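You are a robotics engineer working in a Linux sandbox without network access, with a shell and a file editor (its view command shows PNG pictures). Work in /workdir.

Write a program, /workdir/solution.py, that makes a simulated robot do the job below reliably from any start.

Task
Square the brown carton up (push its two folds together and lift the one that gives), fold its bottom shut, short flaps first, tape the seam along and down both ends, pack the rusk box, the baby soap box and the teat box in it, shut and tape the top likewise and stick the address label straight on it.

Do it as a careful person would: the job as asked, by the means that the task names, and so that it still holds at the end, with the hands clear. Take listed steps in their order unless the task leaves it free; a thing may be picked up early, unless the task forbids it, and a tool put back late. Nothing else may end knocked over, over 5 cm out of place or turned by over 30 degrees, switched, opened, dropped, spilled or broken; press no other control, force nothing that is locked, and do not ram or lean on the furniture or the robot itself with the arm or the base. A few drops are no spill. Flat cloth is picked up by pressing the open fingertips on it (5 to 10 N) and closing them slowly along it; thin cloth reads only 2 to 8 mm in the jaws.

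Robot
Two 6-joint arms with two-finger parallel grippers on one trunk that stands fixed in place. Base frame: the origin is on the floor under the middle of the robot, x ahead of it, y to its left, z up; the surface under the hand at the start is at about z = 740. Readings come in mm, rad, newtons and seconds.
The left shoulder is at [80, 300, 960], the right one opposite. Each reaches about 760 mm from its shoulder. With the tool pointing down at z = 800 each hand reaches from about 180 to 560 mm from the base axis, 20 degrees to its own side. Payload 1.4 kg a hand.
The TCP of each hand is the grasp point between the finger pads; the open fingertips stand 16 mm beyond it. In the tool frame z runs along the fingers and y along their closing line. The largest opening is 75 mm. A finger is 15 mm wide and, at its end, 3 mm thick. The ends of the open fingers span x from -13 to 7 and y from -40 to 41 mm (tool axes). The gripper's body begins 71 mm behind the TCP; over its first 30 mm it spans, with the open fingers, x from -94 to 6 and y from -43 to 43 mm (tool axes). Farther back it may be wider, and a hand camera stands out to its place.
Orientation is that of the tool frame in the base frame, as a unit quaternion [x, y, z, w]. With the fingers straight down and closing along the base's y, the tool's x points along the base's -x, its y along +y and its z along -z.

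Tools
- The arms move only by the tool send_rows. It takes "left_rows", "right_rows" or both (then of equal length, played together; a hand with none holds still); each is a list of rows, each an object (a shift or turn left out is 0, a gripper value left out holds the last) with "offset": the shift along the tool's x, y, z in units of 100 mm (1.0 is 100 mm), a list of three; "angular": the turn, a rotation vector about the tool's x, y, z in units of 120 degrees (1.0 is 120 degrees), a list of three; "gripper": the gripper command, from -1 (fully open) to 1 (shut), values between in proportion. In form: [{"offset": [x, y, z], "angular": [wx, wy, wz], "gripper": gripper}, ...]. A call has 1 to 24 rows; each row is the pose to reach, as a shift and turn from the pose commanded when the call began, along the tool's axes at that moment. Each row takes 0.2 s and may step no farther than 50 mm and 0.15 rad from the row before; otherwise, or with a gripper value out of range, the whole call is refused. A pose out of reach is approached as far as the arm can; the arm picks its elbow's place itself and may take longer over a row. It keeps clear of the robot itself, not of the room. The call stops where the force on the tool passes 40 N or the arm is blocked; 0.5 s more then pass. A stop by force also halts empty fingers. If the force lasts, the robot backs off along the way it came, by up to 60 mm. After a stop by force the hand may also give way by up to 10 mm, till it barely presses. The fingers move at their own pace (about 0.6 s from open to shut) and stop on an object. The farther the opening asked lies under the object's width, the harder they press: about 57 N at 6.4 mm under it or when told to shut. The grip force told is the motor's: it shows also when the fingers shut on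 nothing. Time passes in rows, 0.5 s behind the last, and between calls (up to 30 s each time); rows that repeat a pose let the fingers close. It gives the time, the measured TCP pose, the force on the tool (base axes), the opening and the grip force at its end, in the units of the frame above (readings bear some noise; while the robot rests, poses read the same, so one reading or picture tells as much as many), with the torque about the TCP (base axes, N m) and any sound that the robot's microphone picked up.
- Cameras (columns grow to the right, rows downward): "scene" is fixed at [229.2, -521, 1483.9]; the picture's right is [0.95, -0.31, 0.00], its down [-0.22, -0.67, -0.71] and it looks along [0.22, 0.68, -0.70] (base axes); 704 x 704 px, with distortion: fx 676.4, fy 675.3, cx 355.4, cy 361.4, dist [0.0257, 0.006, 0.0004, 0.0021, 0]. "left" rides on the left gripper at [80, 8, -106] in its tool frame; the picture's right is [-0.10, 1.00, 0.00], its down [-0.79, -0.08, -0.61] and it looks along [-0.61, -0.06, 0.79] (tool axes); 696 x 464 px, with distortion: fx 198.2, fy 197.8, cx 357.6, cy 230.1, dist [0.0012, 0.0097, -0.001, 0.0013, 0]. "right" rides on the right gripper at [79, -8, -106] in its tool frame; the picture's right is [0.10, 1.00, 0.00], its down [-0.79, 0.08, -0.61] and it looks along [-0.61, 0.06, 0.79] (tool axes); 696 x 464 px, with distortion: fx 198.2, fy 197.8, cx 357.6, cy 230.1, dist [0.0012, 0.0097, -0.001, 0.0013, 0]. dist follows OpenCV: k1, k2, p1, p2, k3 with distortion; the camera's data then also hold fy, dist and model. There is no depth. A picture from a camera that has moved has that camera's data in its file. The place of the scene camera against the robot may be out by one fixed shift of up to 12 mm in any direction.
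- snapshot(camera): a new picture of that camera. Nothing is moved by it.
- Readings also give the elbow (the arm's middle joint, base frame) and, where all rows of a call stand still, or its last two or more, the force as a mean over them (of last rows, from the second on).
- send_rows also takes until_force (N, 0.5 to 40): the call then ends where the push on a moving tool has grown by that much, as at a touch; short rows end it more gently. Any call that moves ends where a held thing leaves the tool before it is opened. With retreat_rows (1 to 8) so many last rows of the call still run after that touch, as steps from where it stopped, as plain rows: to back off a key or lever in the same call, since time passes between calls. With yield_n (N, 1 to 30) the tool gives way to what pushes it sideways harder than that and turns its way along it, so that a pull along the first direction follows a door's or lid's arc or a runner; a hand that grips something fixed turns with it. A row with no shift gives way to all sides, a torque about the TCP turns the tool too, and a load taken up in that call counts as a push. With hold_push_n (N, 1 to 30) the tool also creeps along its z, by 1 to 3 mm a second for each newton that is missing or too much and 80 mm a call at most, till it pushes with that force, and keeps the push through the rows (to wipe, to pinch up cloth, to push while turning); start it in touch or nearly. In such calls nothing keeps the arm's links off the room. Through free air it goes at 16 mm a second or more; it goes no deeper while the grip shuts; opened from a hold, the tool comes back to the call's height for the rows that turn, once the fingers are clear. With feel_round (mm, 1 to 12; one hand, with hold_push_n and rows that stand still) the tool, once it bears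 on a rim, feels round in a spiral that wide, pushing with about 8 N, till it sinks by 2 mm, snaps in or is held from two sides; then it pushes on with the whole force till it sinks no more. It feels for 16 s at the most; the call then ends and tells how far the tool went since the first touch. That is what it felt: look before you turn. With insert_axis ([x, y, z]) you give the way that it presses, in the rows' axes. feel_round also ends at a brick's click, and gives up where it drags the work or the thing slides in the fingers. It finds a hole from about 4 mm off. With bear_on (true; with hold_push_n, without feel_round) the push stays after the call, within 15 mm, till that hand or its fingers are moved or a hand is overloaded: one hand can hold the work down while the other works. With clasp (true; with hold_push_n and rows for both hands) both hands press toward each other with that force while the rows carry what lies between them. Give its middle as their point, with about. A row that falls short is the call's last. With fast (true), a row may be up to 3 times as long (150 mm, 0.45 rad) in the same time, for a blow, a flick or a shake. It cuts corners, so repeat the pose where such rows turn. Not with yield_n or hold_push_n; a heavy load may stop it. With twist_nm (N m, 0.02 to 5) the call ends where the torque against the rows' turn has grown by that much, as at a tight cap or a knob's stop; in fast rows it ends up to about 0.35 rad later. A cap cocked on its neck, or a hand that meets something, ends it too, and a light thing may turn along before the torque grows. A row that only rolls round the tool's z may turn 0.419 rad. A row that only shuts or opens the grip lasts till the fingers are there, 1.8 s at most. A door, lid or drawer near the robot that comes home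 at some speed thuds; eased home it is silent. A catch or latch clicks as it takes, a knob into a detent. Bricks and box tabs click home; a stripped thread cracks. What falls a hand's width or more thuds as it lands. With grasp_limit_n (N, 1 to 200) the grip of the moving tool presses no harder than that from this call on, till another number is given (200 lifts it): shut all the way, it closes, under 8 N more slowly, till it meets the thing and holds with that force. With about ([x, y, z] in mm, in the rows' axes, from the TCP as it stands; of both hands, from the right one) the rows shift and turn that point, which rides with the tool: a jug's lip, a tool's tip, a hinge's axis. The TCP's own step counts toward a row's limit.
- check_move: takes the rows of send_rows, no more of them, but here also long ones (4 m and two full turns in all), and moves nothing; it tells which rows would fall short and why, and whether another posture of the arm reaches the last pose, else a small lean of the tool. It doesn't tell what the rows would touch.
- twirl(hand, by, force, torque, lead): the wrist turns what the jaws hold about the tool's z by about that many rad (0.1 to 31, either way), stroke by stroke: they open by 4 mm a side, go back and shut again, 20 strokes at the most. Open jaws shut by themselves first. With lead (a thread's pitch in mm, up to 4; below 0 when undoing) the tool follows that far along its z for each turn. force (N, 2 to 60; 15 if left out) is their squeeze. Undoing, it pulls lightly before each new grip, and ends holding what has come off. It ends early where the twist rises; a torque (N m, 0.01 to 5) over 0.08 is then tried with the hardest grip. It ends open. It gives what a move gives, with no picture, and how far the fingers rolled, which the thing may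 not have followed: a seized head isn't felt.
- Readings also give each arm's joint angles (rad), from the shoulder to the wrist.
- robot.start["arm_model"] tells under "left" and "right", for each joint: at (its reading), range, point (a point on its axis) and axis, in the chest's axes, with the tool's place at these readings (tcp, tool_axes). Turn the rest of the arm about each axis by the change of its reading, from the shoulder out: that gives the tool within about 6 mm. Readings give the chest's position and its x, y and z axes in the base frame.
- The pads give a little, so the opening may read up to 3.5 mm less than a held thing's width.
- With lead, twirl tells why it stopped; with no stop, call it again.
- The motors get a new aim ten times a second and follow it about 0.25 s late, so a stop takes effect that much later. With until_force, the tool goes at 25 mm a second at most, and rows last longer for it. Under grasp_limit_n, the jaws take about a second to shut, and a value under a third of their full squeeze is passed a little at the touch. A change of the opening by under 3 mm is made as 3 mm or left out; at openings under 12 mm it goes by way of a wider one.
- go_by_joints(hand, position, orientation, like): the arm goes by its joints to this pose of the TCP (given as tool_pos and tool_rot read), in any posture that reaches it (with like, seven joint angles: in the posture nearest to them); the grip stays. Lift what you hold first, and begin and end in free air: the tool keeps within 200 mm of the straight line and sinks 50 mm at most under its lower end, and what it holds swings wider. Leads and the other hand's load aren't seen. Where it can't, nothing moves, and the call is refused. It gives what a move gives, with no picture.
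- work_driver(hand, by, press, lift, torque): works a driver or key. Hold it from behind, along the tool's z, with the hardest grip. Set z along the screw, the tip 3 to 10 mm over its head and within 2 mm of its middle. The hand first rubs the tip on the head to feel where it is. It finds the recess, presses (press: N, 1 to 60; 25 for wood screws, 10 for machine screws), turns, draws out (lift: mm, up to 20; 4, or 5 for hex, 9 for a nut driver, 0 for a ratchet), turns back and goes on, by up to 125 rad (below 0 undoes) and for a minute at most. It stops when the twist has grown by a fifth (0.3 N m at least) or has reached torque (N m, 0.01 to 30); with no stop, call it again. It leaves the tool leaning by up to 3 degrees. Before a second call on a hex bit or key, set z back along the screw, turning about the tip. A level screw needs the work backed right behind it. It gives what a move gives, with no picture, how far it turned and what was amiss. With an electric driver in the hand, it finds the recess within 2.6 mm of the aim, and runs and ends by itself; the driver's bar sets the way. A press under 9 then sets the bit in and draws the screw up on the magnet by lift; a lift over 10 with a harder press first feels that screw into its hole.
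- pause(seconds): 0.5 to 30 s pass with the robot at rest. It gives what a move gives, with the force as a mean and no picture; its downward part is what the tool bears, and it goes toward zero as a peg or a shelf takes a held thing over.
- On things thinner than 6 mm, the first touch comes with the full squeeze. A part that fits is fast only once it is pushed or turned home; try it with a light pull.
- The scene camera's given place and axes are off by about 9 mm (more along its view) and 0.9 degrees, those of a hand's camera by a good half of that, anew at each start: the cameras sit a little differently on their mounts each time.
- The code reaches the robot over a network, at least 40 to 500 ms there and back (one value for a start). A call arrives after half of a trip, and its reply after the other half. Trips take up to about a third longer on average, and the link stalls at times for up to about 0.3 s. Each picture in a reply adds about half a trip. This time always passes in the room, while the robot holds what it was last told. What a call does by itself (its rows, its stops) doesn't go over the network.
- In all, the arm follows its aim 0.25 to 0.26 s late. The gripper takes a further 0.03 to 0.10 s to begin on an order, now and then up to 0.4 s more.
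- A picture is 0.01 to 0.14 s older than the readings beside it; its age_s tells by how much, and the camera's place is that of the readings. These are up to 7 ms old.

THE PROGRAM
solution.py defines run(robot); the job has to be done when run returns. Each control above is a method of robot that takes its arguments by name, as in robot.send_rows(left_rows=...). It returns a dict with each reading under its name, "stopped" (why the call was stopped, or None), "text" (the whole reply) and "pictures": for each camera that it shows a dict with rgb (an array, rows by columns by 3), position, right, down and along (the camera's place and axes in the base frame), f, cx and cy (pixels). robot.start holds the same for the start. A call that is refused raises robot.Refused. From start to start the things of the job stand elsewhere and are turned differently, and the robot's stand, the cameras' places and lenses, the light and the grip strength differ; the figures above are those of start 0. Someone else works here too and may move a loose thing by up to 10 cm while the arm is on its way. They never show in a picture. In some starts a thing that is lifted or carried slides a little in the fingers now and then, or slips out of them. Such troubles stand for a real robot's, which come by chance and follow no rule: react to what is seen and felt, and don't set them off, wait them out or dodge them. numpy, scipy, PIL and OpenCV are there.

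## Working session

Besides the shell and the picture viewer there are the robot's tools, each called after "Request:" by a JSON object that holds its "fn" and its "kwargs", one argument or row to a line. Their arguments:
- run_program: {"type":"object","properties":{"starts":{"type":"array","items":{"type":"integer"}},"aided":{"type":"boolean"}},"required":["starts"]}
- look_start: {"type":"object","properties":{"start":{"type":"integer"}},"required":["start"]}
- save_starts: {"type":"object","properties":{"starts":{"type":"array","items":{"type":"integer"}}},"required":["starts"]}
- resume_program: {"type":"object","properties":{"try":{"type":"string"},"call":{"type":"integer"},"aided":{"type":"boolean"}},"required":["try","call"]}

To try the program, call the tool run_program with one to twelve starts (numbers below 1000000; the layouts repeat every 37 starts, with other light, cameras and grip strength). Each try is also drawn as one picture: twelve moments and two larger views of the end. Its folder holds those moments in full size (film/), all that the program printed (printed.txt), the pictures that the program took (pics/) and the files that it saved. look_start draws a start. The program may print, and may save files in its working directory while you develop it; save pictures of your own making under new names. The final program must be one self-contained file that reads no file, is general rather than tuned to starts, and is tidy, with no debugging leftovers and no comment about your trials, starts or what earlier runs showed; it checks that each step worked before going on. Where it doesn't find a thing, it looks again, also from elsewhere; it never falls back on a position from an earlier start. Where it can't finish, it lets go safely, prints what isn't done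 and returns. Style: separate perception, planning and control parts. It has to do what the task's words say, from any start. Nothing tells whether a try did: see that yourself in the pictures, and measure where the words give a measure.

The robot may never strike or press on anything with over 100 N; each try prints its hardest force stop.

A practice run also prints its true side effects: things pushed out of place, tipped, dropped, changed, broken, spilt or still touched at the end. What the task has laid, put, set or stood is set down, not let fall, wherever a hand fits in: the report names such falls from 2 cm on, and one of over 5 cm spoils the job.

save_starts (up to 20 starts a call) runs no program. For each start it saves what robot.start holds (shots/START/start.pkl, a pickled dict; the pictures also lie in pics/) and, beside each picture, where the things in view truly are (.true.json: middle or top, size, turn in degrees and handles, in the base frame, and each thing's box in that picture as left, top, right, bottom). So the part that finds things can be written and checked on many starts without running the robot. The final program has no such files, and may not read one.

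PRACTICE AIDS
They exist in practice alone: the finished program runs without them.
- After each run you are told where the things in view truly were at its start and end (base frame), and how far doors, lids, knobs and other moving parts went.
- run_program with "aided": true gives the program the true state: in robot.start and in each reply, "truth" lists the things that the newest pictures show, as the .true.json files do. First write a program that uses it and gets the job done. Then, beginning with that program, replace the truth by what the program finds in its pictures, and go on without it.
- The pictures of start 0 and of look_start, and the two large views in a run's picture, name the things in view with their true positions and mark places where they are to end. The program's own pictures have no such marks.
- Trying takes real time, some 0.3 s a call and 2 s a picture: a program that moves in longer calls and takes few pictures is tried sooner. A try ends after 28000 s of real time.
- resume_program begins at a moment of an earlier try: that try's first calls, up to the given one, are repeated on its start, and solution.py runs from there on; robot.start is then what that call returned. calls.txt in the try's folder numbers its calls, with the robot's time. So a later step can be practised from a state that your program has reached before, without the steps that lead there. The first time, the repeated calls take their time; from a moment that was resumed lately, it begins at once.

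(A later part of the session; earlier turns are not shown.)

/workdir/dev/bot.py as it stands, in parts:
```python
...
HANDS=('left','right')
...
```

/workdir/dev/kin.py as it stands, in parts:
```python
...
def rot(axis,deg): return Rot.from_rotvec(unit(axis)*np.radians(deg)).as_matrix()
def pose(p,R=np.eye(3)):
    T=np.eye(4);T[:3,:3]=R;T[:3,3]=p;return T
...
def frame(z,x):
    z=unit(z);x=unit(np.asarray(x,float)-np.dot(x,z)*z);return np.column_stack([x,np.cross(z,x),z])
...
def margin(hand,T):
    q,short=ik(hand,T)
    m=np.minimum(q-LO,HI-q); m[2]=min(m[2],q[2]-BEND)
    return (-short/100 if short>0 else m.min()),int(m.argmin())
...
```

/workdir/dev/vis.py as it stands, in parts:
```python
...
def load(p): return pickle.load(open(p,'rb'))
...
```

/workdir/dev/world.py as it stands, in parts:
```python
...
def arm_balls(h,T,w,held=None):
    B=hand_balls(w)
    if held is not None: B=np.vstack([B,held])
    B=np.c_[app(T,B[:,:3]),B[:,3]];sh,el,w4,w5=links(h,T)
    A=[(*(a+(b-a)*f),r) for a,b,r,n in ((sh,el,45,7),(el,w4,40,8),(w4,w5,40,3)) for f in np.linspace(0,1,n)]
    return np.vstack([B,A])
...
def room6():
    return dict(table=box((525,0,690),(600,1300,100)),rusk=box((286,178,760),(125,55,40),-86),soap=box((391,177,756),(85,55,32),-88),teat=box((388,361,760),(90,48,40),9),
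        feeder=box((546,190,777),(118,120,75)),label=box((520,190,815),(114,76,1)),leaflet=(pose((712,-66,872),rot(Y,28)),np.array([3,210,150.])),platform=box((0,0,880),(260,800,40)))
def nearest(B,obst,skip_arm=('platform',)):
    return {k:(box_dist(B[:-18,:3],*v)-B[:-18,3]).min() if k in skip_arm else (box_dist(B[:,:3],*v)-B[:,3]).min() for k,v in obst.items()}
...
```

```bash
cd /workdir; cat dev/kin.py dev/bot.py
```

```text
import numpy as np
from scipy.spatial.transform import Rotation as Rot
X,Y,Z=np.eye(3)
def unit(v): v=np.asarray(v,float); return v/np.linalg.norm(v)
def rot(axis,deg): return Rot.from_rotvec(unit(axis)*np.radians(deg)).as_matrix()
def pose(p,R=np.eye(3)):
    T=np.eye(4);T[:3,:3]=R;T[:3,3]=p;return T
def inv(T): return pose(-T[:3,:3].T@T[:3,3],T[:3,:3].T)
def app(T,p): return np.asarray(p,float)@T[:3,:3].T+T[:3,3]
def frame(z,x):
    z=unit(z);x=unit(np.asarray(x,float)-np.dot(x,z)*z);return np.column_stack([x,np.cross(z,x),z])
SIDE={'left':1,'right':-1}
UP,FORE,WR,HAND,OFF=264.0,252.2,74.0,166.3,44.0
LO=np.array([-2.583,-1.536,0.035,-1.536,0.035,-2.059]);HI=np.array([3.019,2.059,3.054,1.536,3.107,2.059])
BEND=1.9113-np.pi/2-np.arctan2(25.2,250.95)
def ik(hand,T):
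    s=SIDE[hand];R=T[:3,:3]
    w=T[:3,3]-HAND*R[:,2]-OFF*R[:,0]-np.array([60,300*s,960.])
    az=np.arctan2(w[1],w[0]);r=np.array([np.cos(az),np.sin(az),0]);n=np.cross(Z,r)
    z=R[:,2];pitch=np.arctan2(z@r,z[2])%(2*np.pi)   # from up, toward r
    if pitch>1.5*np.pi+0.5: pitch-=2*np.pi
    d=np.sin(pitch)*r+np.cos(pitch)*Z
    yaw=np.arcsin(np.clip(z@n,-1,1))
    a=w-WR*d-20*r;ar,az_=a@r,a[2];D=np.hypot(ar,az_)
    c=(D*D-UP*UP-FORE*FORE)/(2*UP*FORE);short=max(0,D-UP-FORE)
    e=np.arccos(np.clip(c,-1,1))
    q1=np.arctan2(ar,az_)-np.arctan2(FORE*np.sin(e),UP+FORE*np.cos(e))
    q2=e+BEND;q3=pitch-q1-q2
    x0=np.cross(n,d);y0=np.cross(z,x0)
    roll=np.arctan2(R[:,0]@y0,R[:,0]@x0)
    return np.array([-s*az,q1,q2,q3,np.pi/2+s*yaw,-s*roll]),short
def margin(hand,T):
    q,short=ik(hand,T)
    m=np.minimum(q-LO,HI-q); m[2]=min(m[2],q[2]-BEND)
    return (-short/100 if short>0 else m.min()),int(m.argmin())
def links(hand,T):
    q,_=ik(hand,T);s=SIDE[hand];az=-s*q[0];r=np.array([np.cos(az),np.sin(az),0])
    sh=np.array([60,300*s,960.])+20*r
    f=lambda a:np.sin(a)*r+np.cos(a)*Z
    el=sh+UP*f(q[1]);w4=el+FORE*f(q[1]+q[2]-BEND);w5=w4+WR*f(q[1]+q[2]+q[3])
    return sh,el,w4,w5
def fk(hand,q):
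    s=SIDE[hand];az=-s*q[0];r=np.array([np.cos(az),np.sin(az),0]);n=np.cross(Z,r)
    base=np.array([60,300*s,960.]);sh=base+20*r
    f=lambda a:np.sin(a)*r+np.cos(a)*Z
    el=sh+UP*f(q[1]);w4=el+FORE*f(q[1]+q[2]-BEND);d=f(q[1]+q[2]+q[3]);w5=w4+WR*d
    yaw=s*(q[4]-np.pi/2);z=np.cos(yaw)*d+np.sin(yaw)*n
    x0=np.cross(n,d);y0=np.cross(z,x0);roll=-s*q[5];x=np.cos(roll)*x0+np.sin(roll)*y0
    T=pose(w5+HAND*z+OFF*x,np.column_stack([x,np.cross(z,x),z]))
    axes=np.array([-s*Z,n,n,n,s*np.cross(d,n),-s*z]);pts=np.array([base,sh,el,w4,w5,w5])
    return T,axes,pts
def jac(hand,q,p=None):
    T,axes,pts=fk(hand,q);p=T[:3,3] if p is None else p
    return np.vstack([np.cross(axes,p-pts).T,axes.T])
def hand_points(w=0.0):
    P=[]
    for z,hy,x0 in ((16,1.5,-8),(5,3.5,-13),(-10,6.5,-20),(-25,12,-33),(-40,18,-52),(-55,24,-78),(-70,24,-94)):
        for sy in (-1,1):
            for x in np.linspace(x0,7,4): P+=[(x,sy*(w/2+hy),z),(x,sy*w/2,z)]
    for z in (-71,-86,-101):
        for x in np.linspace(-94,6,6):
            for y in np.linspace(-50,50,5): P.append((x,y,z))
    for z in (-120,-145,-170,-195):
        for a in np.arange(8)*np.pi/4: P.append((-44+33*np.cos(a),33*np.sin(a),z))
    for x in (10,35,60): P.append((x,0,-125+x/6))
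    for dx in (-14,14):
        for dy in (-20,20):
            for dz in (-14,14): P.append((86+dx,dy,-114+dz))
    return np.array(P,float)
def box_dist(P,T,half):
    d=np.abs(app(inv(T),P))-half
    return np.linalg.norm(np.maximum(d,0),axis=-1)+np.minimum(d.max(-1),0)
import numpy as np, pickle, cv2, os, json
from kin import *
from world import *
import sys
DRY=os.getcwd().startswith('/tmp/dry')
np.set_printoptions(precision=1,suppress=True,linewidth=200)
HANDS=('left','right')
def down(yaw=0): return rot(Z,yaw)@np.diag([-1.,1,-1])
def interp(A,B,f):
    w=Rot.from_matrix(A[:3,:3].T@B[:3,:3]).as_rotvec()
    return pose(A[:3,3]+f*(B[:3,3]-A[:3,3]),A[:3,:3]@Rot.from_rotvec(w*f).as_matrix())
def gap(A,B): return np.linalg.norm(A[:3,3]-B[:3,3]),np.linalg.norm(Rot.from_matrix(A[:3,:3].T@B[:3,:3]).as_rotvec())
class Bot:
    def __init__(s,robot):
        s.r=robot;s.cmds=[];s.cmd={};s.read={};s.truth={};s.n=0;s.log=[];s.F={};s.W={};s.q={};s.Tq={};s.G={}
        s.obst=room6();s.held={h:None for h in HANDS}
        s.take(robot.start)
        for h in HANDS:
            if h not in s.read: s.take(robot.pause(seconds=0.5))
            s.cmd[h]=s.read[h].copy()
    def take(s,r):
        s.last=r
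        for h in HANDS:
            if h+'_tool_pos' in r:
                s.read[h]=pose(r[h+'_tool_pos'],Rot.from_quat(r[h+'_tool_rot']).as_matrix())
                s.F[h]=np.array(r.get(h+'_mean force',r[h+'_contact_force']));s.W[h]=r[h+'_width'];s.q[h]=np.delete(r[h+'_joint angles'],2);s.Tq[h]=np.array(r[h+'_wrist_torque']);s.G[h]=r[h+'_grip_force']
        if 't' in r: s.t=r['t']
        for t in r.get('truth') or []: s.truth[t['name'].replace('brown carton ','')]=t
        return r
    def rows(s,h,Ts,grip=None):
        out=[];I=inv(s.cmd[h])
        for T in Ts:
            D=I@T
            d=dict(offset=(D[:3,3]/100).tolist(),angular=(Rot.from_matrix(D[:3,:3]).as_rotvec()/np.radians(120)).tolist())
            if grip is not None: d['gripper']=float(np.clip(1-2*grip/75,-1,1))
            out.append(d)
        return out
    def note(s):
        s.cmds.append((s.t,{h:T.copy() for h,T in s.cmd.items()}));pickle.dump(s.cmds,open('cmds.pkl','wb'))
    def play(s,paths,grip={},**k):
        n=max(len(p) for p in paths.values())
        paths={h:list(p)+[p[-1]]*(n-len(p)) for h,p in paths.items()}
        for h,p in paths.items():
            m=[margin(h,T) for T in p];i=int(np.argmin([a[0] for a in m]))
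            if m[i][0]<0: raise RuntimeError(f'out of reach {h} {i} {m[i]} {p[i][:3,3]} {np.degrees(ik(h,p[i])[0])}')
        if DRY:
            worst={}
            for i in range(n):
                B={h:arm_balls(h,paths[h][i] if h in paths else s.cmd[h],max(s.W[h] if i<3 else 0,grip.get(h,s.W[h])),s.held[h]) for h in HANDS}
                d={'arms':apart(B['left'],B['right'])-15}
                for h in paths: d.update({h[0]+':'+k:v for k,v in nearest(B[h],s.obst).items()})
                for kk,v in d.items(): worst[kk]=min(worst.get(kk,99),v)
            w={k:round(v) for k,v in worst.items() if v<10};m=min(margin(h,T)[0] for h,p in paths.items() for T in p)
            if w or m<.05:
                f=sys._getframe()
                while not f.f_code.co_filename.endswith('solution.py'): f=f.f_back
                sys.stdout.write(f'line {f.f_lineno} m{m:.2f} {w}\n')
        for i in range(0,n,24):
            r=s.take(s.r.send_rows(**{h+'_rows':s.rows(h,p[i:i+24],grip.get(h)) for h,p in paths.items()},**k))
            if r['stopped']:
                print('STOP',r['stopped'])
                for h in paths: s.cmd[h]=s.read[h].copy()
                s.note();return r
            for h,p in paths.items(): s.cmd[h]=p[i:i+24][-1].copy()
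            s.log.append({h:(s.cmd[h].copy(),s.read[h].copy(),s.q[h],s.F[h],s.Tq[h]) for h in paths});pickle.dump(s.log,open('data.pkl','wb'));s.note()
        return r
    def track(s,goals,step=30,turn=0.12,grip={},**k):
        """goals: hand -> list of waypoints (equal length)"""
        goals={h:(g if isinstance(g,list) else [g]) for h,g in goals.items()}
        paths={h:[] for h in goals};prev={h:s.cmd[h] for h in goals}
        for j in range(max(len(g) for g in goals.values())):
            nx={h:g[min(j,len(g)-1)] for h,g in goals.items()}
            n=max(1,int(np.ceil(max(max(gap(prev[h],nx[h])[0]/step,gap(prev[h],nx[h])[1]/turn) for h in goals))))
            for h in goals: paths[h]+=[interp(prev[h],nx[h],(i+1)/n) for i in range(n)]
            prev=nx
        return s.play(paths,grip,**k)
    def go(s,h,T,grip=None,**k): return s.track({h:T},grip={} if grip is None else {h:grip},**k)
    def shift(s,h,d,**k):
        T=s.cmd[h].copy();T[:3,3]+=d;return s.go(h,T,**k)
    def joints(s,h,T):
        r=s.take(s.r.go_by_joints(hand=h,position=T[:3,3].tolist(),orientation=Rot.from_matrix(T[:3,:3]).as_quat().tolist()));s.cmd[h]=T.copy();s.note();return r
    def grip(s,h,w,**k): return s.play({h:[s.cmd[h]]},{h:w},**k)
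    def pause(s,t=0.5): return s.take(s.r.pause(seconds=t))
    def snap(s,c,name=None):
        r=s.take(s.r.snapshot(camera=c));p=r['pictures'][c]
        if name:
            p=dict(p,read=dict(s.read),W=dict(s.W),truth=r.get('truth'))
            pickle.dump(p,open(name+'.pkl','wb'));cv2.imwrite(name+'.png',p['rgb'][:,:,::-1])
        return p
    def show(s,tag='',hands=HANDS):
        print(f'[{s.t:.1f}] {tag}',*[f"| {h[0].upper()} {s.read[h][:3,3]} err {s.read[h][:3,3]-s.cmd[h][:3,3]} {np.degrees(gap(s.read[h],s.cmd[h])[1]):.1f}d F {s.F[h]} w {s.W[h]}" for h in hands])
    def state(s,tag='',name=None,cam='scene'):
        s.truth={k:v for k,v in s.truth.items() if 'flap' not in k and 'wall' not in k}
        s.snap(cam,name);T=s.truth
        ab=lambda k:''.join(w[0] for w in k.split()[:2])
        print(f'[{s.t:.1f}] {tag}',*[f"{ab(k)}={T[k]['now']:.0f}" for k in sorted(T) if 'now' in T[k] and ('flap' in k or 'wall' in k)],*[f"{k}:{T[k]['centre']} y{T[k]['yaw']} t{T[k]['tilt']}" for k in ('brown carton','blue tape gun') if k in T])
def tip(p,R): return pose(np.array(p,float)-16*R[:,2],R)
import builtins
def logto(name='log.txt'):
    f=open(name,'w');p=builtins.print
    builtins.print=lambda *a,**k:(p(*a,file=f),f.flush())
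def tipof(T): return T[:3,3]+16*T[:3,2]
def brief(b,tag='',hands=HANDS,keys=('wall',)):
    T={t['name'].replace('brown carton ',''):t for t in (b.last.get('truth') or [])}
    ab=lambda k:''.join(w[0] for w in k.split()[:2])
    c=T.get('brown carton')
    print(f'[{b.t:.0f}] {tag}',*[f"| {h[0].upper()} tip{tipof(b.read[h])} e{tipof(b.read[h])-tipof(b.cmd[h])} F{b.F[h]}" for h in hands],'|',*[f"{ab(k)}={T[k]['now']:.1f}" for k in sorted(T) if any(w in k for w in keys)],(f"{c['centre']} y{c['yaw']} t{c['tilt']}" if c else ''))
def restore(b,run):
    for e in pickle.load(open(f'/workdir/runs/{run}/cmds.pkl','rb')):
        if e[0]<=b.t+0.05: b.cmd={h:T.copy() for h,T in e[1].items()};b.cmds.append(e)
KQ=np.array([300,300,300,14,14.5,12.])
def lean(h,T,loads):
    """command for true pose T while the tool exerts forces [(F,point)]"""
    q,_=ik(h,T);tau=sum(jac(h,q,np.asarray(p,float))[:3].T@np.asarray(F,float)/1000 for F,p in loads)
    return fk(h,q+tau/KQ)[0]
def wrist(b,h): return (ik(h,b.cmd[h])[0]-b.q[h])*KQ
ROLLER=np.array([141,-47,0.]);GRIP=pose((-34,-17,-7),down(180));GCOM=np.array([30,0,0.])
def gunat(c,beta,u):
    u=unit(u);t=np.cross(Z,u);B=np.radians(beta)
    R=frame(-u,-Z*np.cos(B)+t*np.sin(B));return pose(np.array(c,float)-R@ROLLER,R)
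def guncmd(c,beta,u,F=(0,0,0)):
    G=gunat(c,beta,u);return lean('right',G@GRIP,[(3.8*Z,app(G,GCOM)),(F,c)])
def gunlog(b,tag=''):
    G=b.read['right']@inv(GRIP);t=b.truth.get('blue tape gun')
    print(f'[{b.t:.0f}] {tag} roller',app(G,ROLLER),'nose',G[:3,0]*57.3,'axis',G[:3,2]*57.3,'F',b.F['right'],'tq',np.round(wrist(b,'right')[3:]*10,1),'true-read',np.array(t['centre'])-G[:3,3],np.array(t['handles'][0])-app(G,(-93.7,-16.9,0)),[l for l in b.last['text'].split('\n') if not l.startswith(('left','right','chest','t:'))])
def put(p,R,at=(0,0,16)): return pose(np.array(p,float)-R@np.array(at,float),R)
def clog(b,tag='',snap=None,cam='scene'):
    if snap: b.snap(cam,snap)
    T={t['name'].replace('brown carton ',''):t for t in (b.last.get('truth') or [])}
    ab=lambda k:''.join(w[0] for w in k.split()[:2])
    c=T.get('brown carton')
    print(f'[{b.t:.0f}] {tag}',*[f"{h[0].upper()}e{np.round(tipof(b.read[h])-tipof(b.cmd[h])).astype(int)}" for h in HANDS],*[f"{ab(k)}={T[k]['now']:.0f}" for k in sorted(T) if 'flap' in k or k=='left wall'],(f"{[int(v) for v in c['centre']]} y{c['yaw']:.0f} t{c['tilt']}" if c else ''))
def swing(b,goals,step=35,turn=0.13,grip={},**k):
    goals={h:(g if isinstance(g,list) else [g]) for h,g in goals.items()}
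    paths={h:[] for h in goals};prev={h:ik(h,b.cmd[h])[0] for h in goals}
    for j in range(max(len(g) for g in goals.values())):
        nx={h:ik(h,g[min(j,len(g)-1)])[0] for h,g in goals.items()};n=1
        for h,g in goals.items():
            if margin(h,g[min(j,len(g)-1)])[0]<0: raise RuntimeError(f'out of reach goal {h} {j} {margin(h,g[min(j,len(g)-1)])}')
            P=[fk(h,prev[h]+(nx[h]-prev[h])*f)[0] for f in np.linspace(0,1,11)]
            n=max(n,int(np.ceil(10*max(max(gap(a,c)[0]/step,gap(a,c)[1]/turn) for a,c in zip(P,P[1:])))))
        for h in goals: paths[h]+=[fk(h,prev[h]+(nx[h]-prev[h])*(i+1)/n)[0] for i in range(n)]
        prev=nx
    return b.play(paths,grip,**k)
```

```bash
cd /workdir; cat dev/world.py dev/dry.py dev/vis.py dev/mont.py; cat solution.py
```

```text
import numpy as np
from kin import *
def hand_balls(w):
    P=[]
    for z,hy,x0 in ((15,1.5,-8),(5,3.5,-13),(-10,6.5,-20),(-25,12,-33),(-40,18,-52),(-55,24,-78),(-70,24,-94)):
        for sy in (-1,1):
            for x in np.linspace(x0,7,2 if z>-20 else 4): P+=[(x,sy*(w/2+hy),z,0),(x,sy*w/2,z,0)]
    for z in (-71,-101):
        for x in np.linspace(-94,6,5):
            for y in np.linspace(-50,50,5): P.append((x,y,z,0))
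    for z in (-120,-145,-170): P.append((-44,0,z,35))
    P.append((-95,0,-166,33))
    for x in (10,35,60): P.append((x,0,-125+x/6,6))
    P.append((84,0,-112,20))
    return np.array(P,float)
def arm_balls(h,T,w,held=None):
    B=hand_balls(w)
    if held is not None: B=np.vstack([B,held])
    B=np.c_[app(T,B[:,:3]),B[:,3]];sh,el,w4,w5=links(h,T)
    A=[(*(a+(b-a)*f),r) for a,b,r,n in ((sh,el,45,7),(el,w4,40,8),(w4,w5,40,3)) for f in np.linspace(0,1,n)]
    return np.vstack([B,A])
def box(c,size,yaw=0): return pose(c,rot(Z,yaw)),np.array(size,float)/2
def gun_balls():
    P=[(x,-17,0,17) for x in np.linspace(-137,-20,6)]
    for z in (-27,27):
        P+=[(38+52*np.cos(a),11+52*np.sin(a),z,0) for a in np.arange(12)*np.pi/6]+[(38,11,z,0),(130,-25,z,0),(90,-40,z,0),(-40,-25,-27,0),(-40,15,-27,0)]
    P+=[(141.5,-50.5,z,12) for z in (-14,0,14)]
    return np.array(P,float)
HL,HW,HH,CARD,FLAP=110,75,50.5,3.5,76
def flap_frame(C,side,end,deg):
    """side: outward normal in the carton frame (+-x short, +-y long); end +1 top, -1 bottom. y along the flap from hinge, z outer normal"""
    n=np.array(side,float);short=abs(n[0])>.5;a=np.radians(deg)
    o=n*((HL if short else HW)+CARD/2)+Z*end*(HH-(CARD if short else 0))
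    y=end*Z*np.cos(a)-n*np.sin(a);z=n*np.cos(a)+end*Z*np.sin(a)
    return C@pose(o,np.column_stack([np.cross(y,z),y,z]))
def carton_boxes(C,top=(0,0),bottom=(0,0)):
    out={}
    for nm,n in (('+x',X),('-x',-X),('+y',Y),('-y',-Y)):
        short=abs(n[0])>.5;w=HW if short else HL
        out['wall'+nm]=(C@pose(n*((HL if short else HW)+CARD/2)),np.array([CARD/2,w,HH] if short else [w,CARD/2,HH]))
        for e,en,ang in ((1,'t',top),(-1,'b',bottom)):
            out[en+'flap'+nm]=(flap_frame(C,n,e,ang[0 if short else 1])@pose((0,FLAP/2,0)),np.array([w-2,FLAP/2,CARD/2]))
    return out
def room6():
    return dict(table=box((525,0,690),(600,1300,100)),rusk=box((286,178,760),(125,55,40),-86),soap=box((391,177,756),(85,55,32),-88),teat=box((388,361,760),(90,48,40),9),
        feeder=box((546,190,777),(118,120,75)),label=box((520,190,815),(114,76,1)),leaflet=(pose((712,-66,872),rot(Y,28)),np.array([3,210,150.])),platform=box((0,0,880),(260,800,40)))
def nearest(B,obst,skip_arm=('platform',)):
    return {k:(box_dist(B[:-18,:3],*v)-B[:-18,3]).min() if k in skip_arm else (box_dist(B[:,:3],*v)-B[:,3]).min() for k,v in obst.items()}
def apart(A,B): return (np.linalg.norm(A[:,None,:3]-B[None,:,:3],axis=2)-A[:,None,3]-B[None,:,3]).min()
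"""dry run: kinematics only. usage: dry.py [run call]"""
import sys,os,pickle,runpy,copy; sys.path.insert(0,'/workdir/dev')
import numpy as np
from kin import *
class Refused(Exception): pass
class Fake:
    Refused=Refused
    def __init__(s,run=None,call=None,start=6):
        s.base=pickle.load(open(f'/workdir/shots/{start}/start.pkl','rb'));s.t=0.0
        s.T={h:pose(s.base[h+'_tool_pos'],Rot.from_quat(s.base[h+'_tool_rot']).as_matrix()) for h in SIDE};s.W={h:75. for h in SIDE}
        import json
        s.truth=json.load(open(f'/workdir/shots/{start}/pics/000_scene.true.json'))['things']+[{'name': 'blue tape gun', 'centre': [414.0, -451.0, 769.0], 'size': [307.0, 125.0, 58.0], 'yaw': -6.0, 'tilt': 0, 'foot_top_z': [740.0, 798.0], 'handles': [[319.0, -458.0, 769.0]]}]
        if run:
            s.t=float([l.split()[1] for l in open(f'/workdir/runs/{run}/calls.txt') if l.split()[0]==str(call)][0])
            for e in pickle.load(open(f'/workdir/runs/{run}/cmds.pkl','rb')):
                if e[0]<=s.t+.05: s.T={h:T.copy() for h,T in e[1].items()}
        s.start=s.reply();s.low=9
    def reply(s):
        r=dict(s.base,t=s.t,stopped=None,truth=s.truth,text='')
        for h in SIDE:
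            r[h+'_tool_pos']=s.T[h][:3,3].tolist();r[h+'_tool_rot']=Rot.from_matrix(s.T[h][:3,:3]).as_quat().tolist();r[h+'_joint angles']=np.insert(ik(h,s.T[h])[0],2,0).tolist();r[h+'_width']=s.W[h]
        return r
    def send_rows(s,left_rows=None,right_rows=None,**k):
        for h,rows in (('left',left_rows),('right',right_rows)):
            if rows:
                T0=s.T[h]
                for r in rows:
                    s.T[h]=T0@pose(np.array(r.get('offset',[0,0,0]))*100,Rot.from_rotvec(np.array(r.get('angular',[0,0,0]))*np.radians(120)).as_matrix())
                    s.low=min(s.low,margin(h,s.T[h])[0])
                    if 'gripper' in r: s.W[h]=(1-r['gripper'])*37.5
        s.t+=0.2*len(left_rows or right_rows)+.8;return s.reply()
    def go_by_joints(s,hand,position,orientation,**k):
        s.T[hand]=pose(position,Rot.from_quat(orientation).as_matrix());s.t+=3;return s.reply()
    def pause(s,seconds): s.t+=seconds;return s.reply()
    def snapshot(s,camera): s.t+=.4;return s.reply()
if __name__=='__main__':
    os.makedirs('/tmp/dry',exist_ok=True);os.chdir('/tmp/dry');P=print
    import builtins,traceback
    f=Fake(*sys.argv[1:3])
    try: runpy.run_path('/workdir/solution.py')['run'](f);P('dry ok t',round(f.t),'lowest margin',round(f.low,3))
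    except Exception: builtins.print=P;P(''.join([l for l in traceback.format_exc().splitlines(True) if 'solution.py' in l or 'Error' in l]))
import numpy as np, cv2, pickle
from kin import *
def load(p): return pickle.load(open(p,'rb'))
def campose(p):
    R=np.column_stack([p['right'],p['down'],p['along']]);u,_,vt=np.linalg.svd(R);return pose(p['position'],u@vt)
def Kof(p): return np.array([[p['f'],0,p['cx']],[0,p.get('fy',p['f']),p['cy']],[0,0,1.]])
def project(p,P,C=None):
    C=campose(p) if C is None else C
    c=app(inv(C),P);z=np.maximum(c[...,2],1e-3);x=c[...,0]/z;y=c[...,1]/z;k1,k2,p1,p2,k3=p['dist'];r=x*x+y*y
    g=1+k1*r+k2*r*r+k3*r**3
    return np.stack([p['f']*(x*g+2*p1*x*y+p2*(r+2*x*x))+p['cx'],p['fy']*(y*g+p1*(r+2*y*y)+2*p2*x*y)+p['cy']],-1)
def rays(p,uv,C=None):
    C=campose(p) if C is None else C
    n=cv2.undistortPointsIter(np.asarray(uv,float).reshape(-1,1,2),Kof(p),np.array(p['dist']),None,None,(3,50,1e-9)).reshape(-1,2)
    d=np.c_[n,np.ones(len(n))]@C[:3,:3].T;return d/np.linalg.norm(d,axis=1)[:,None]
def onplane(p,uv,z,C=None):
    C=campose(p) if C is None else C
    d=rays(p,uv,C);return C[:3,3]+d*((z-C[2,3])/d[:,2])[:,None]
def ortho(p,T,xr,yr,res=0.5,C=None,grid=None):
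    xs=np.arange(xr[0],xr[1],res);ys=np.arange(yr[1],yr[0],-res);gx,gy=np.meshgrid(xs,ys)
    uv=project(p,app(T,np.stack([gx,gy,0*gx],-1)),C).astype(np.float32)
    im=cv2.remap(p['rgb'],uv[...,0],uv[...,1],cv2.INTER_CUBIC)
    if grid:
        for x in np.arange(np.ceil(xr[0]/grid)*grid,xr[1],grid):
            u=int((x-xr[0])/res);cv2.putText(im,f'{x:.0f}',(u+2,12),0,0.4,(255,255,0))
            for y in np.arange(np.ceil(yr[0]/grid)*grid,yr[1],grid):
                v=int((yr[1]-y)/res);cv2.drawMarker(im,(u,v),(0,255,0),0,5);cv2.putText(im,f'{y:.0f}',(2,v-2),0,0.4,(255,255,0))
    return im
def save(name,im): cv2.imwrite(name,np.ascontiguousarray(im[:,:,::-1]))
import sys
from PIL import Image
def mont(paths,out='/workdir/m.png',cols=2,scale=1.0,crop=None):
    ims=[Image.open(p).convert('RGB') for p in paths]
    if crop: ims=[im.crop(crop) for im in ims]
    ims=[im.resize((int(im.width*scale),int(im.height*scale)),Image.LANCZOS) for im in ims]
    w=max(i.width for i in ims);h=max(i.height for i in ims)
    rows=(len(ims)+cols-1)//cols
    W=Image.new('RGB',(w*cols,h*rows))
    for i,im in enumerate(ims): W.paste(im,((i%cols)*w,(i//cols)*h))
    W.save(out)
if __name__=='__main__':
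    import argparse
    a=argparse.ArgumentParser();a.add_argument('p',nargs='+');a.add_argument('-c',type=int,default=2);a.add_argument('-s',type=float,default=1);a.add_argument('-o',default='/workdir/m.png');a.add_argument('-k',default=None)
    a=a.parse_args();mont(a.p,a.o,a.c,a.s,tuple(map(int,a.k.split(','))) if a.k else None)
import sys; sys.path.insert(0,'/workdir/dev')
from bot import *
AT=np.array([-8,0,16.])
def clasp(h,C,p0,gapv=0,F=0,phi=30,off=(0,0,22)):
    s=SIDE[h];d=rot(Y,p0+(0 if s>0 else -2))@Z;n=-s*Y
    phi=30 if s>0 else 40;AT=np.array([-8 if s>0 else 7,0,16.])
    z=np.cos(np.radians(phi))*n+np.sin(np.radians(phi))*d
    T=C@put(np.array(off)+s*(113.5+gapv)*Y,frame(z,s*d),AT)
    return lean(h,T,[(F*C[:3,:3]@n,app(T,AT))])
def run(robot):
    logto();b=Bot(robot);restore(b,'024_start6')
    c=np.array([392,-50,818.5]);p0=124;C=pose(c,rot(Z,-2))
    F=9
    def st(tag):
        T={t['name']:t for t in b.last['truth']}
        print(tag,T['brown carton left wall']['centre'],T['brown carton right wall']['centre'],*[app(b.read[h],(0,0,16)) for h in HANDS],b.F,b.t)
    b.pause();st('start')
    b.track({h:clasp(h,pose([0,0,25])@C,p0,0,F) for h in HANDS},step=13);st('lift')
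    for i in range(4): b.pause();st('pause')
    b.track({h:clasp(h,C,p0,6,0) for h in HANDS},step=3);st('down')
    b.track({h:clasp(h,C,p0,0,1) for h in HANDS},step=3);st('touch')
    r=b.play({h:[b.cmd[h]]*6 for h in HANDS},hold_push_n=8,clasp=True);st('clasp');print(r['text'][:100],r['text'][-300:])
    r=b.play({h:[pose([0,0,z])@b.cmd[h] for z in (5,10,15,20,25,30)] for h in HANDS},hold_push_n=8,clasp=True);st('lift')
    for i in range(3): b.pause();st('pause')
```

View /workdir/start0/pics/000_scene.png

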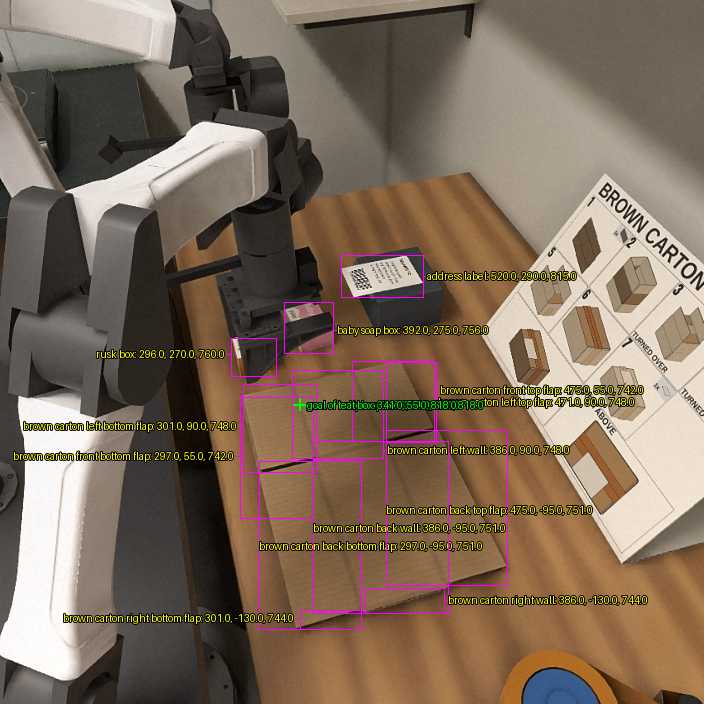

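```bash
cd /workdir; python3 -c "
import json
d=json.load(open('shots/6/pics/000_scene.true.json'))
for k,v in d.items():
    if k!='things': print(k,v)
for t in d['things']: print(t)
"; ls pics runs/013_start6 runs/013_start6/pics | head -80; cat runs/013_start6/log.txt | tail -20
```

```text
time_s 0.0
{'name': 'brown carton', 'centre': [386.0, -45.0, 742.0], 'size': [220.0, 101.0, 4.0], 'yaw': -90.0, 'tilt': 0, 'foot_top_z': [740.0, 743.0]}
{'name': 'rusk box', 'centre': [286.0, 178.0, 760.0], 'size': [125.0, 55.0, 40.0], 'yaw': -86.0, 'tilt': 0, 'foot_top_z': [740.0, 780.0], 'box': [249, 333, 294, 391]}
{'name': 'brown carton inside', 'top': [341.0, -45.0, 818.0], 'size': [208.0, 138.0], 'yaw': -90.0}
{'name': 'baby soap box', 'centre': [391.0, 177.0, 756.0], 'size': [85.0, 55.0, 32.0], 'yaw': -88.0, 'tilt': 0, 'foot_top_z': [740.0, 772.0], 'box': [298, 327, 350, 363]}
{'name': 'teat box', 'centre': [388.0, 361.0, 760.0], 'size': [90.0, 48.0, 40.0], 'yaw': -171.0, 'tilt': 0, 'foot_top_z': [740.0, 780.0], 'box': [281, 247, 303, 278]}
{'name': 'address label', 'centre': [520.0, 190.0, 815.0], 'size': [76.0, 114.0, 0.0], 'yaw': -90.0, 'tilt': 0, 'foot_top_z': [814.0, 816.0], 'box': [369, 262, 436, 307]}
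{'name': 'brown carton left bottom flap', 'centre': [301.0, -10.0, 748.0], 'handles': [[271.0, -34.0, 749.0]], 'moves': 'turns', 'axis': [0.0, -1.0, 0.03], 'pivot': [339.0, -10.0, 748.0], 'now': 0.0, 'shut_open': [90.0, 0.0], 'box': [272, 398, 357, 481]}
{'name': 'brown carton front bottom flap', 'centre': [297.0, -45.0, 742.0], 'handles': [[267.0, -9.0, 742.0]], 'moves': 'turns', 'axis': [0.0, 1.0, 0.0], 'pivot': [335.0, -45.0, 742.0], 'now': 0.0, 'shut_open': [90.0, 0.0], 'box': [270, 413, 355, 524]}
{'name': 'brown carton left wall', 'centre': [386.0, -10.0, 748.0], 'moves': 'turns', 'axis': [-1.0, 0.0, 0.0], 'pivot': [386.0, -85.0, 749.0], 'now': 2.0, 'shut_open': [90.0, 0.0], 'box': [318, 379, 418, 465]}
{'name': 'brown carton back bottom flap', 'centre': [297.0, -195.0, 751.0], 'handles': [[267.0, -230.0, 751.0]], 'moves': 'turns', 'axis': [0.0, -1.0, 0.0], 'pivot': [335.0, -195.0, 751.0], 'now': 0.0, 'shut_open': [90.0, 0.0], 'box': [305, 467, 425, 614]}
{'name': 'brown carton back wall', 'centre': [386.0, -195.0, 751.0], 'moves': 'turns', 'axis': [-1.0, 0.0, 0.0], 'pivot': [386.0, -305.0, 749.0], 'now': 178.0, 'shut_open': [90.0, 0.0], 'box': [355, 444, 500, 595]}
{'name': 'brown carton left top flap', 'centre': [471.0, -10.0, 748.0], 'handles': [[501.0, -10.0, 748.0]], 'moves': 'turns', 'axis': [0.0, 1.0, -0.03], 'pivot': [433.0, -10.0, 748.0], 'now': 0.0, 'shut_open': [90.0, 0.0], 'box': [376, 367, 465, 444]}
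{'name': 'brown carton right bottom flap', 'centre': [301.0, -230.0, 744.0], 'handles': [[271.0, -206.0, 744.0]], 'moves': 'turns', 'axis': [0.0, 1.0, -0.03], 'pivot': [339.0, -230.0, 744.0], 'now': -0.0, 'shut_open': [90.0, 0.0], 'box': [371, 593, 425, 615]}
{'name': 'brown carton front top flap', 'centre': [475.0, -45.0, 742.0], 'handles': [[505.0, -45.0, 742.0]], 'moves': 'turns', 'axis': [0.0, -1.0, 0.0], 'pivot': [437.0, -45.0, 742.0], 'now': 0.0, 'shut_open': [90.0, 0.0], 'box': [421, 369, 465, 446]}
{'name': 'brown carton right wall', 'centre': [386.0, -230.0, 744.0], 'moves': 'turns', 'axis': [-1.0, 0.0, 0.0], 'pivot': [386.0, -155.0, 743.0], 'now': 2.0, 'shut_open': [90.0, 0.0], 'box': [428, 569, 496, 595]}
{'name': 'label feeder', 'centre': [546.0, 190.0, 777.0], 'size': [120.0, 118.0, 75.0], 'yaw': -90.0, 'tilt': 0, 'foot_top_z': [740.0, 815.0], 'box': [365, 253, 457, 344]}
pics:

runs/013_start6:
calls.txt
cmds.pkl
data.pkl
film
film.png
log.txt
pics
printed.txt
r0.pkl
r0.png
r1.pkl
r1.png
solution.py

runs/013_start6/pics:
050_left.json
050_left.png
051_right.json
051_right.png
063_right.json
063_right.png
071_right.json
071_right.png
[64] left away | L tip[299.9 198.5 899.7] e[-0.1 -1.5 -0.3] F[ 3.2 -2.1 -0.2] | R tip[ 368.6 -155.5  892.3] e[ 0.6 14.  16.4] F[ 0.3 -3.5 17.6] | bw=93.3 lw=86.7 rw=86.7 [389.0, -37.0, 742.0] y-90.0 t0
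[66] 90 | R tip[ 368.8 -127.6  893.6] e[ 0.8 10.4  9.6] F[-1.9 -1.5  7.2] | bw=83.0 lw=97.0 rw=97.0 [389.0, -37.0, 742.0] y-90.0 t0
[69] 100 | R tip[ 367.1 -106.   890.5] e[-0.9  7.5  8.7] F[-1.3 -1.5  5.7] | bw=75.0 lw=105.0 rw=105.0 [389.0, -37.0, 742.0] y-90.0 t0
[71] 110 | R tip[366.4 -83.3 883.4] e[-1.6  6.5  7.9] F[-4.2 -1.4  3.1] | bw=65.7 lw=114.3 rw=114.3 [389.0, -37.0, 742.0] y-90.0 t0
[73] 120 | R tip[365.8 -60.4 872.2] e[-2.2  7.1  7.1] F[-3.8 -0.7  4.1] | bw=56.0 lw=124.0 rw=124.0 [389.0, -37.0, 742.0] y-90.0 t0
[76] 130 | R tip[363.8 -44.  856.4] e[-4.2  3.4  5.4] F[-0.8 -1.   4.6] | bw=45.0 lw=135.0 rw=135.0 [389.0, -43.0, 744.0] y-91.0 t1
[80] 115 | R tip[368.6 -78.1 878.1] e[0.6 6.2 2.8] F[-0.3  1.8  0. ] | bw=59.7 lw=120.3 rw=120.3 [390.0, -45.0, 742.0] y-92.0 t0
[82] 100 | R tip[ 367.6 -115.9  892.4] e[-0.4  4.1  1.6] F[ 3.7  1.5 -1.1] | bw=75.2 lw=104.8 rw=104.8 [390.0, -45.0, 742.0] y-92.0 t0
[85] 90 | R tip[ 368.1 -143.8  903.4] e[0.1 2.2 0.4] F[ 2.7  1.3 -1.4] | bw=93.7 lw=86.3 rw=86.3 [390.0, -45.0, 742.0] y-92.0 t0
[88] 80 | R tip[ 368.  -174.7  918.8] e[ 0.   2.5 -1.4] F[ 4.3  0.7 -0.9] | bw=94.3 lw=85.7 rw=85.7 [390.0, -45.0, 742.0] y-92.0 t0
[100] wait | R tip[ 368.4 -216.6  949.8] e[ 0.4  0.6 -0.5] F[-0.2  0.2 -2.3] | bw=94.3 lw=85.7 rw=85.7 [390.0, -45.0, 742.0] y-92.0 t0
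[111] wait | R tip[ 368.4 -216.6  949.8] e[ 0.4  0.6 -0.5] F[-0.1  0.3 -2.2] | bw=94.3 lw=85.7 rw=85.7 [390.0, -45.0, 742.0] y-92.0 t0
[122] wait | R tip[ 368.4 -216.6  949.8] e[ 0.4  0.6 -0.5] F[-0.1  0.2 -2.2] | bw=94.3 lw=85.7 rw=85.7 [390.0, -45.0, 742.0] y-92.0 t0
```

View /workdir/runs/013_start6/film.png

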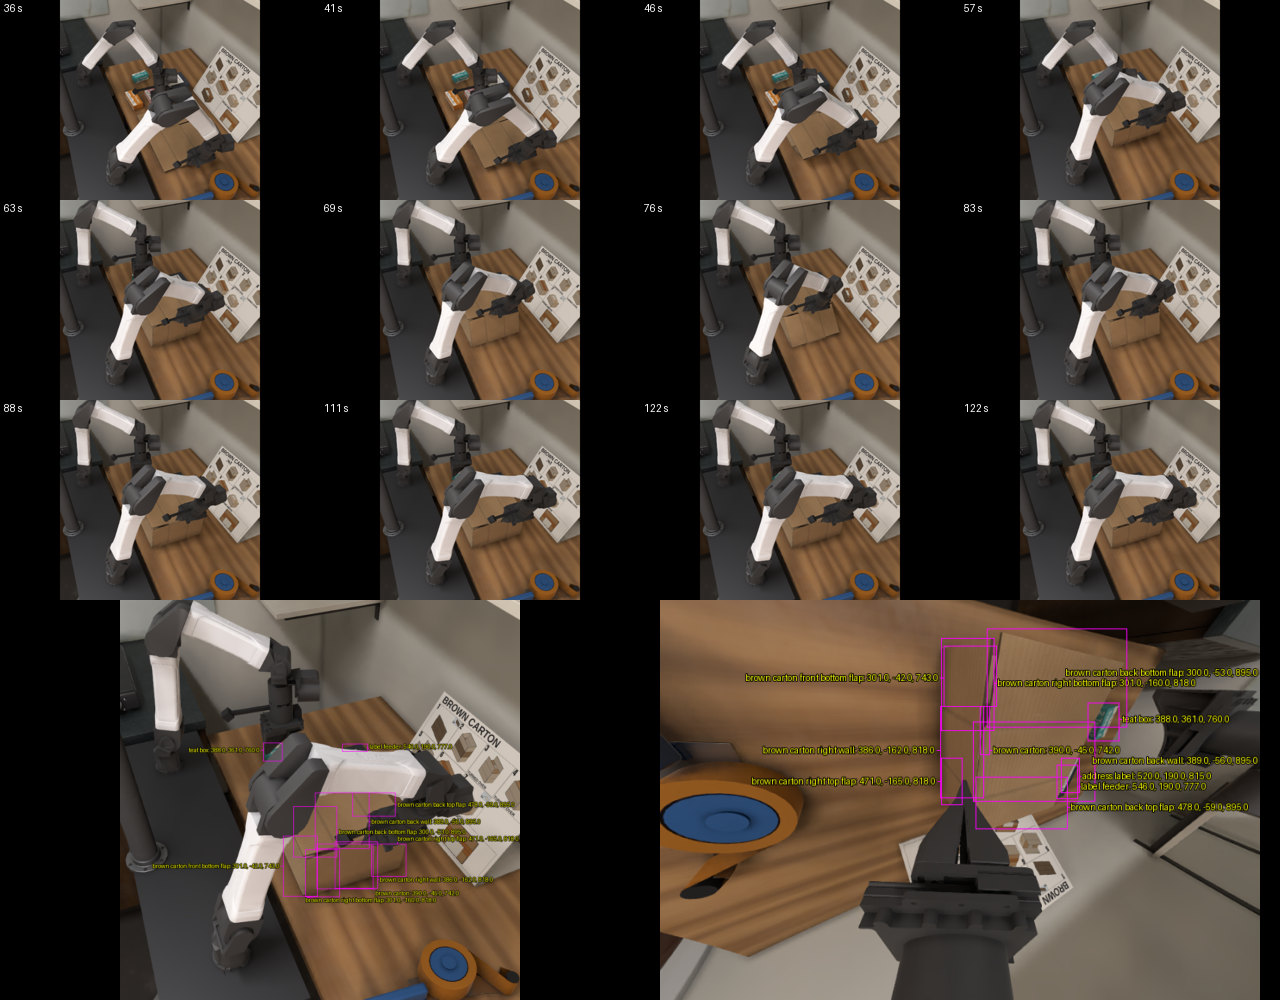

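```bash
cd /workdir; cat runs/013_start6/solution.py; cat runs/012_start6/solution.py; cat runs/011_start6/solution.py; cat runs/014_start6/solution.py
```

```text
import sys; sys.path.insert(0,'/workdir/dev')
from bot import *
def run(robot):
    logto();b=Bot(robot)
    RR=rot(X,30)@down(0);x=368;yh=-146
    b.cmd['right']=tip((x,yh-135*np.cos(np.radians(80)),743+135*np.sin(np.radians(80))),RR)
    b.cmd['left']=tip((365,66-40/3,743),rot(X,-20)@down(0))
    b.snap('left');b.snap('right')
    b.go('left',[tip((365,76,750),rot(X,-20)@down(0)),tip((365,90,800),rot(X,-20)@down(0)),tip((300,200,900),down(0))],step=10);brief(b,'left away')
    for a in (90,100,110,120,130):
        A=np.radians(a);r=141
        b.go('right',tip((x,yh+8-r*np.cos(A),743+r*np.sin(A)),RR),step=4);brief(b,a,['right'])
    b.snap('right','r0')
    for a,r in ((115,146),(100,150),(90,160),(80,180)):
        A=np.radians(a)
        b.go('right',tip((x,yh-r*np.cos(A),743+r*np.sin(A)),RR),step=4);brief(b,a,['right'])
    b.shift('right',[0,-40,30]);b.snap('right','r1')
    for i in range(3): b.pause(10);brief(b,'wait',['right'])
import sys; sys.path.insert(0,'/workdir/dev')
from bot import *
def run(robot):
    logto();b=Bot(robot)
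    L=pickle.load(open('/workdir/runs/011_start6/data.pkl','rb'))
    for e in L:
        for h in e: b.cmd[h]=e[h][0]
    RR=rot(X,30)@down(0);x=368;yh=-145
    b.snap('left')
    for a,r in ((16,115),(22,125),(30,132),(40,135),(50,135),(60,135),(70,135),(80,135),(90,135)):
        A=np.radians(a)
        b.go('right',tip((x,yh-r*np.cos(A),743+r*np.sin(A)),RR),step=4);brief(b,a)
        if a in (30,60,90): b.snap('right',f'r{a}');b.snap('left',f'l{a}')
    b.go('right',tip((x,yh-30,743+135),RR),step=4);brief(b,'back')
    b.go('right',tip((x,yh-60,743+125),RR),step=4);brief(b,'back')
    b.go('right',tip((x,yh-100,743+125),RR),step=4);brief(b,'back')
    b.pause(5);brief(b,'wait');b.snap('scene','s')
import sys; sys.path.insert(0,'/workdir/dev')
from bot import *
def run(robot):
    logto();b=Bot(robot)
    RL=rot(X,-20)@down(0)
    x=365;yl=65;yr=-305
    b.track({'left':tip((x,yl+10,830),RL),'right':tip((x,yr-15,830),down(0))},grip={'left':0,'right':0})
    b.go('left',tip((x,yl+8,760),RL));b.go('left',tip((x,yl+8,741),RL),step=5);b.go('left',tip((x,yl+1,741),RL),step=5)
    for tilt,z,k in ((30,749,.35),(30,751,.35),(30,747,.35),(0,745,0.05),(-12,745,-0.1)):
        RR=rot(X,tilt)@down(0)
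        dy=b.truth['brown carton']['centre'][1]+45
        b.go('right',tip((x,yr+dy-15,775),RR));b.go('right',tip((x,yr+dy-12,z-1),RR),step=8);b.snap('right')
        brief(b,f'--- {tilt} {z}')
        for d in (0,12,24,40):
            b.track({'right':tip((x,yr+dy+d,z+k*d),RR),'left':tip((x,yl+1-d/3,741+d/20),RL)},step=4);brief(b,d)
            if d==12:b.snap('right',f'c{tilt}_{z}')
        b.go('right',tip((x,yr+dy+40,z+k*d+12),RR),step=4);brief(b,'lift')
        if b.truth['right wall']['now']>3: break
        b.go('right',tip((x,yr+dy+40,z+k*d),RR),step=4)
        b.track({'right':tip((x,yr+dy-12,z),RR),'left':tip((x,yl+1,741),RL)},step=8)
    b.snap('left','l')
import sys; sys.path.insert(0,'/workdir/dev')
from bot import *
def gunpose(b):
    t=b.truth['blue tape gun'];return pose(t['centre'],rot(Z,t['yaw']))
def gun(b,tag): 
    t=b.truth['blue tape gun'];print(tag,t['centre'],t['yaw'],t['tilt'],t['handles'],t['size'],t['foot_top_z'])
def up(T,d): return pose([0,0,d])@T
def run(robot):
    logto();b=Bot(robot)
    b.go('right',pose((380,-430,900),down(0)));b.snap('right','a0')
    G=gunpose(b);A=pose((-72,-17,-7),down(0))
    b.go('right',up(G@A,60),grip=50);b.go('right',G@A,step=10);b.snap('right','a1');b.grip('right',0);b.show('grip',['right']);gun(b,'')
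    b.go('right',up(G@A,30),step=5);b.show('lift',['right']);gun(b,'');b.snap('right','a2')
    G2=pose((400,-430,769),rot(Z,-95))
    b.go('right',up(G2@A,30),step=15,turn=.08);gun(b,'');b.go('right',G2@A,step=4);b.show('down',['right']);gun(b,'')
    b.grip('right',50);b.shift('right',[0,0,90]);b.snap('right','a3');gun(b,'')
    G=gunpose(b);B=pose((-34,-17,-7),down(180))
    b.go('right',[pose(b.cmd['right'][:3,3],down(0)),up(G@B,90)]);b.snap('right','a4');b.go('right',G@B,step=10);b.grip('right',0);b.show('grip',['right']);gun(b,'');b.snap('right','a5')
    b.go('right',up(G@B,60),step=6);b.show('lift',['right']);gun(b,'');print(b.Tq['right'])
    b.go('right',up(G@B,150));
    T=pose((420,-330,1000),frame([1,0.2,0],[0,0,-1]))
    b.go('right',[pose((400,-330,950),rot(Y,-45)@down(60)),T],turn=.1);b.show('upright',['right']);b.snap('scene','s');gun(b,'');b.snap('right','a6')
```

```bash
cd /workdir; cat > /tmp/a.py <<'E'
import sys; sys.path.insert(0,'/workdir/dev')
from bot import *
def pinch(hinge,tilt,s,d=62):
    z=rot(Y,-tilt)@(-Z)
    return pose(np.array(hinge)-d*z,frame(z,s*Y))
for h in HANDS:
  for s in (1,-1):
    print(h,s)
    for y in (-50,55):
      out=[]
      for hinge,t in (((338,y,895),70),((338,y,895),60),((338,y,895),45),((338,y,940),30),((345,y,975),10),((380,y,970),-10),((420,y,950),-20),((450,y,917),0),((436,y,895),60)):
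        T=pinch(hinge,t,s);m=margin(h,T);B=arm_balls(h,T,10)
        out.append(f"{m[0]:.2f}/{m[1]+1} p{nearest(B,room6())['platform']:.0f}")
      print('  ',y,*out,sep=' | ')
E
python3 /tmp/a.py
```

```text
left 1
   | -50 | 0.35/5 p32 | 0.52/5 p53 | 0.74/4 p94 | 0.32/4 p163 | -0.22/4 p234 | -0.90/4 p278 | -1.34/4 p315 | -0.78/4 p309 | 0.63/5 p118
   | 55 | 0.37/5 p32 | 0.55/5 p53 | 0.82/5 p94 | 0.53/4 p163 | 0.03/4 p234 | -0.30/4 p278 | -0.78/4 p315 | -0.17/4 p309 | 0.71/5 p118
left -1
   | -50 | -0.54/6 p32 | -0.60/6 p53 | -0.59/6 p94 | -0.53/6 p163 | -0.40/6 p234 | -0.39/4 p278 | -0.86/4 p315 | -0.26/4 p309 | -0.22/6 p118
   | 55 | -0.34/6 p32 | -0.41/6 p53 | -0.40/6 p94 | -0.33/6 p163 | -0.19/6 p234 | -0.41/4 p278 | -0.41/4 p315 | -0.04/4 p309 | -0.03/6 p118
right 1
   | -50 | -0.35/6 p32 | -0.42/6 p53 | -0.41/6 p94 | -0.34/6 p163 | -0.20/6 p234 | -0.43/4 p278 | -0.43/4 p315 | -0.05/4 p309 | -0.04/6 p118
   | 55 | -0.54/6 p32 | -0.61/6 p53 | -0.60/6 p94 | -0.54/6 p163 | -0.41/6 p234 | -0.42/4 p278 | -0.88/4 p315 | -0.28/4 p309 | -0.23/6 p118
right -1
   | -50 | 0.37/5 p32 | 0.55/5 p53 | 0.82/5 p94 | 0.52/4 p163 | 0.02/4 p234 | -0.33/4 p278 | -0.80/4 p315 | -0.19/4 p309 | 0.70/5 p118
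   | 55 | 0.35/5 p32 | 0.52/5 p53 | 0.73/4 p94 | 0.30/4 p163 | -0.25/4 p234 | -0.93/4 p278 | -1.37/4 p315 | -0.81/4 p309 | 0.62/5 p118
```

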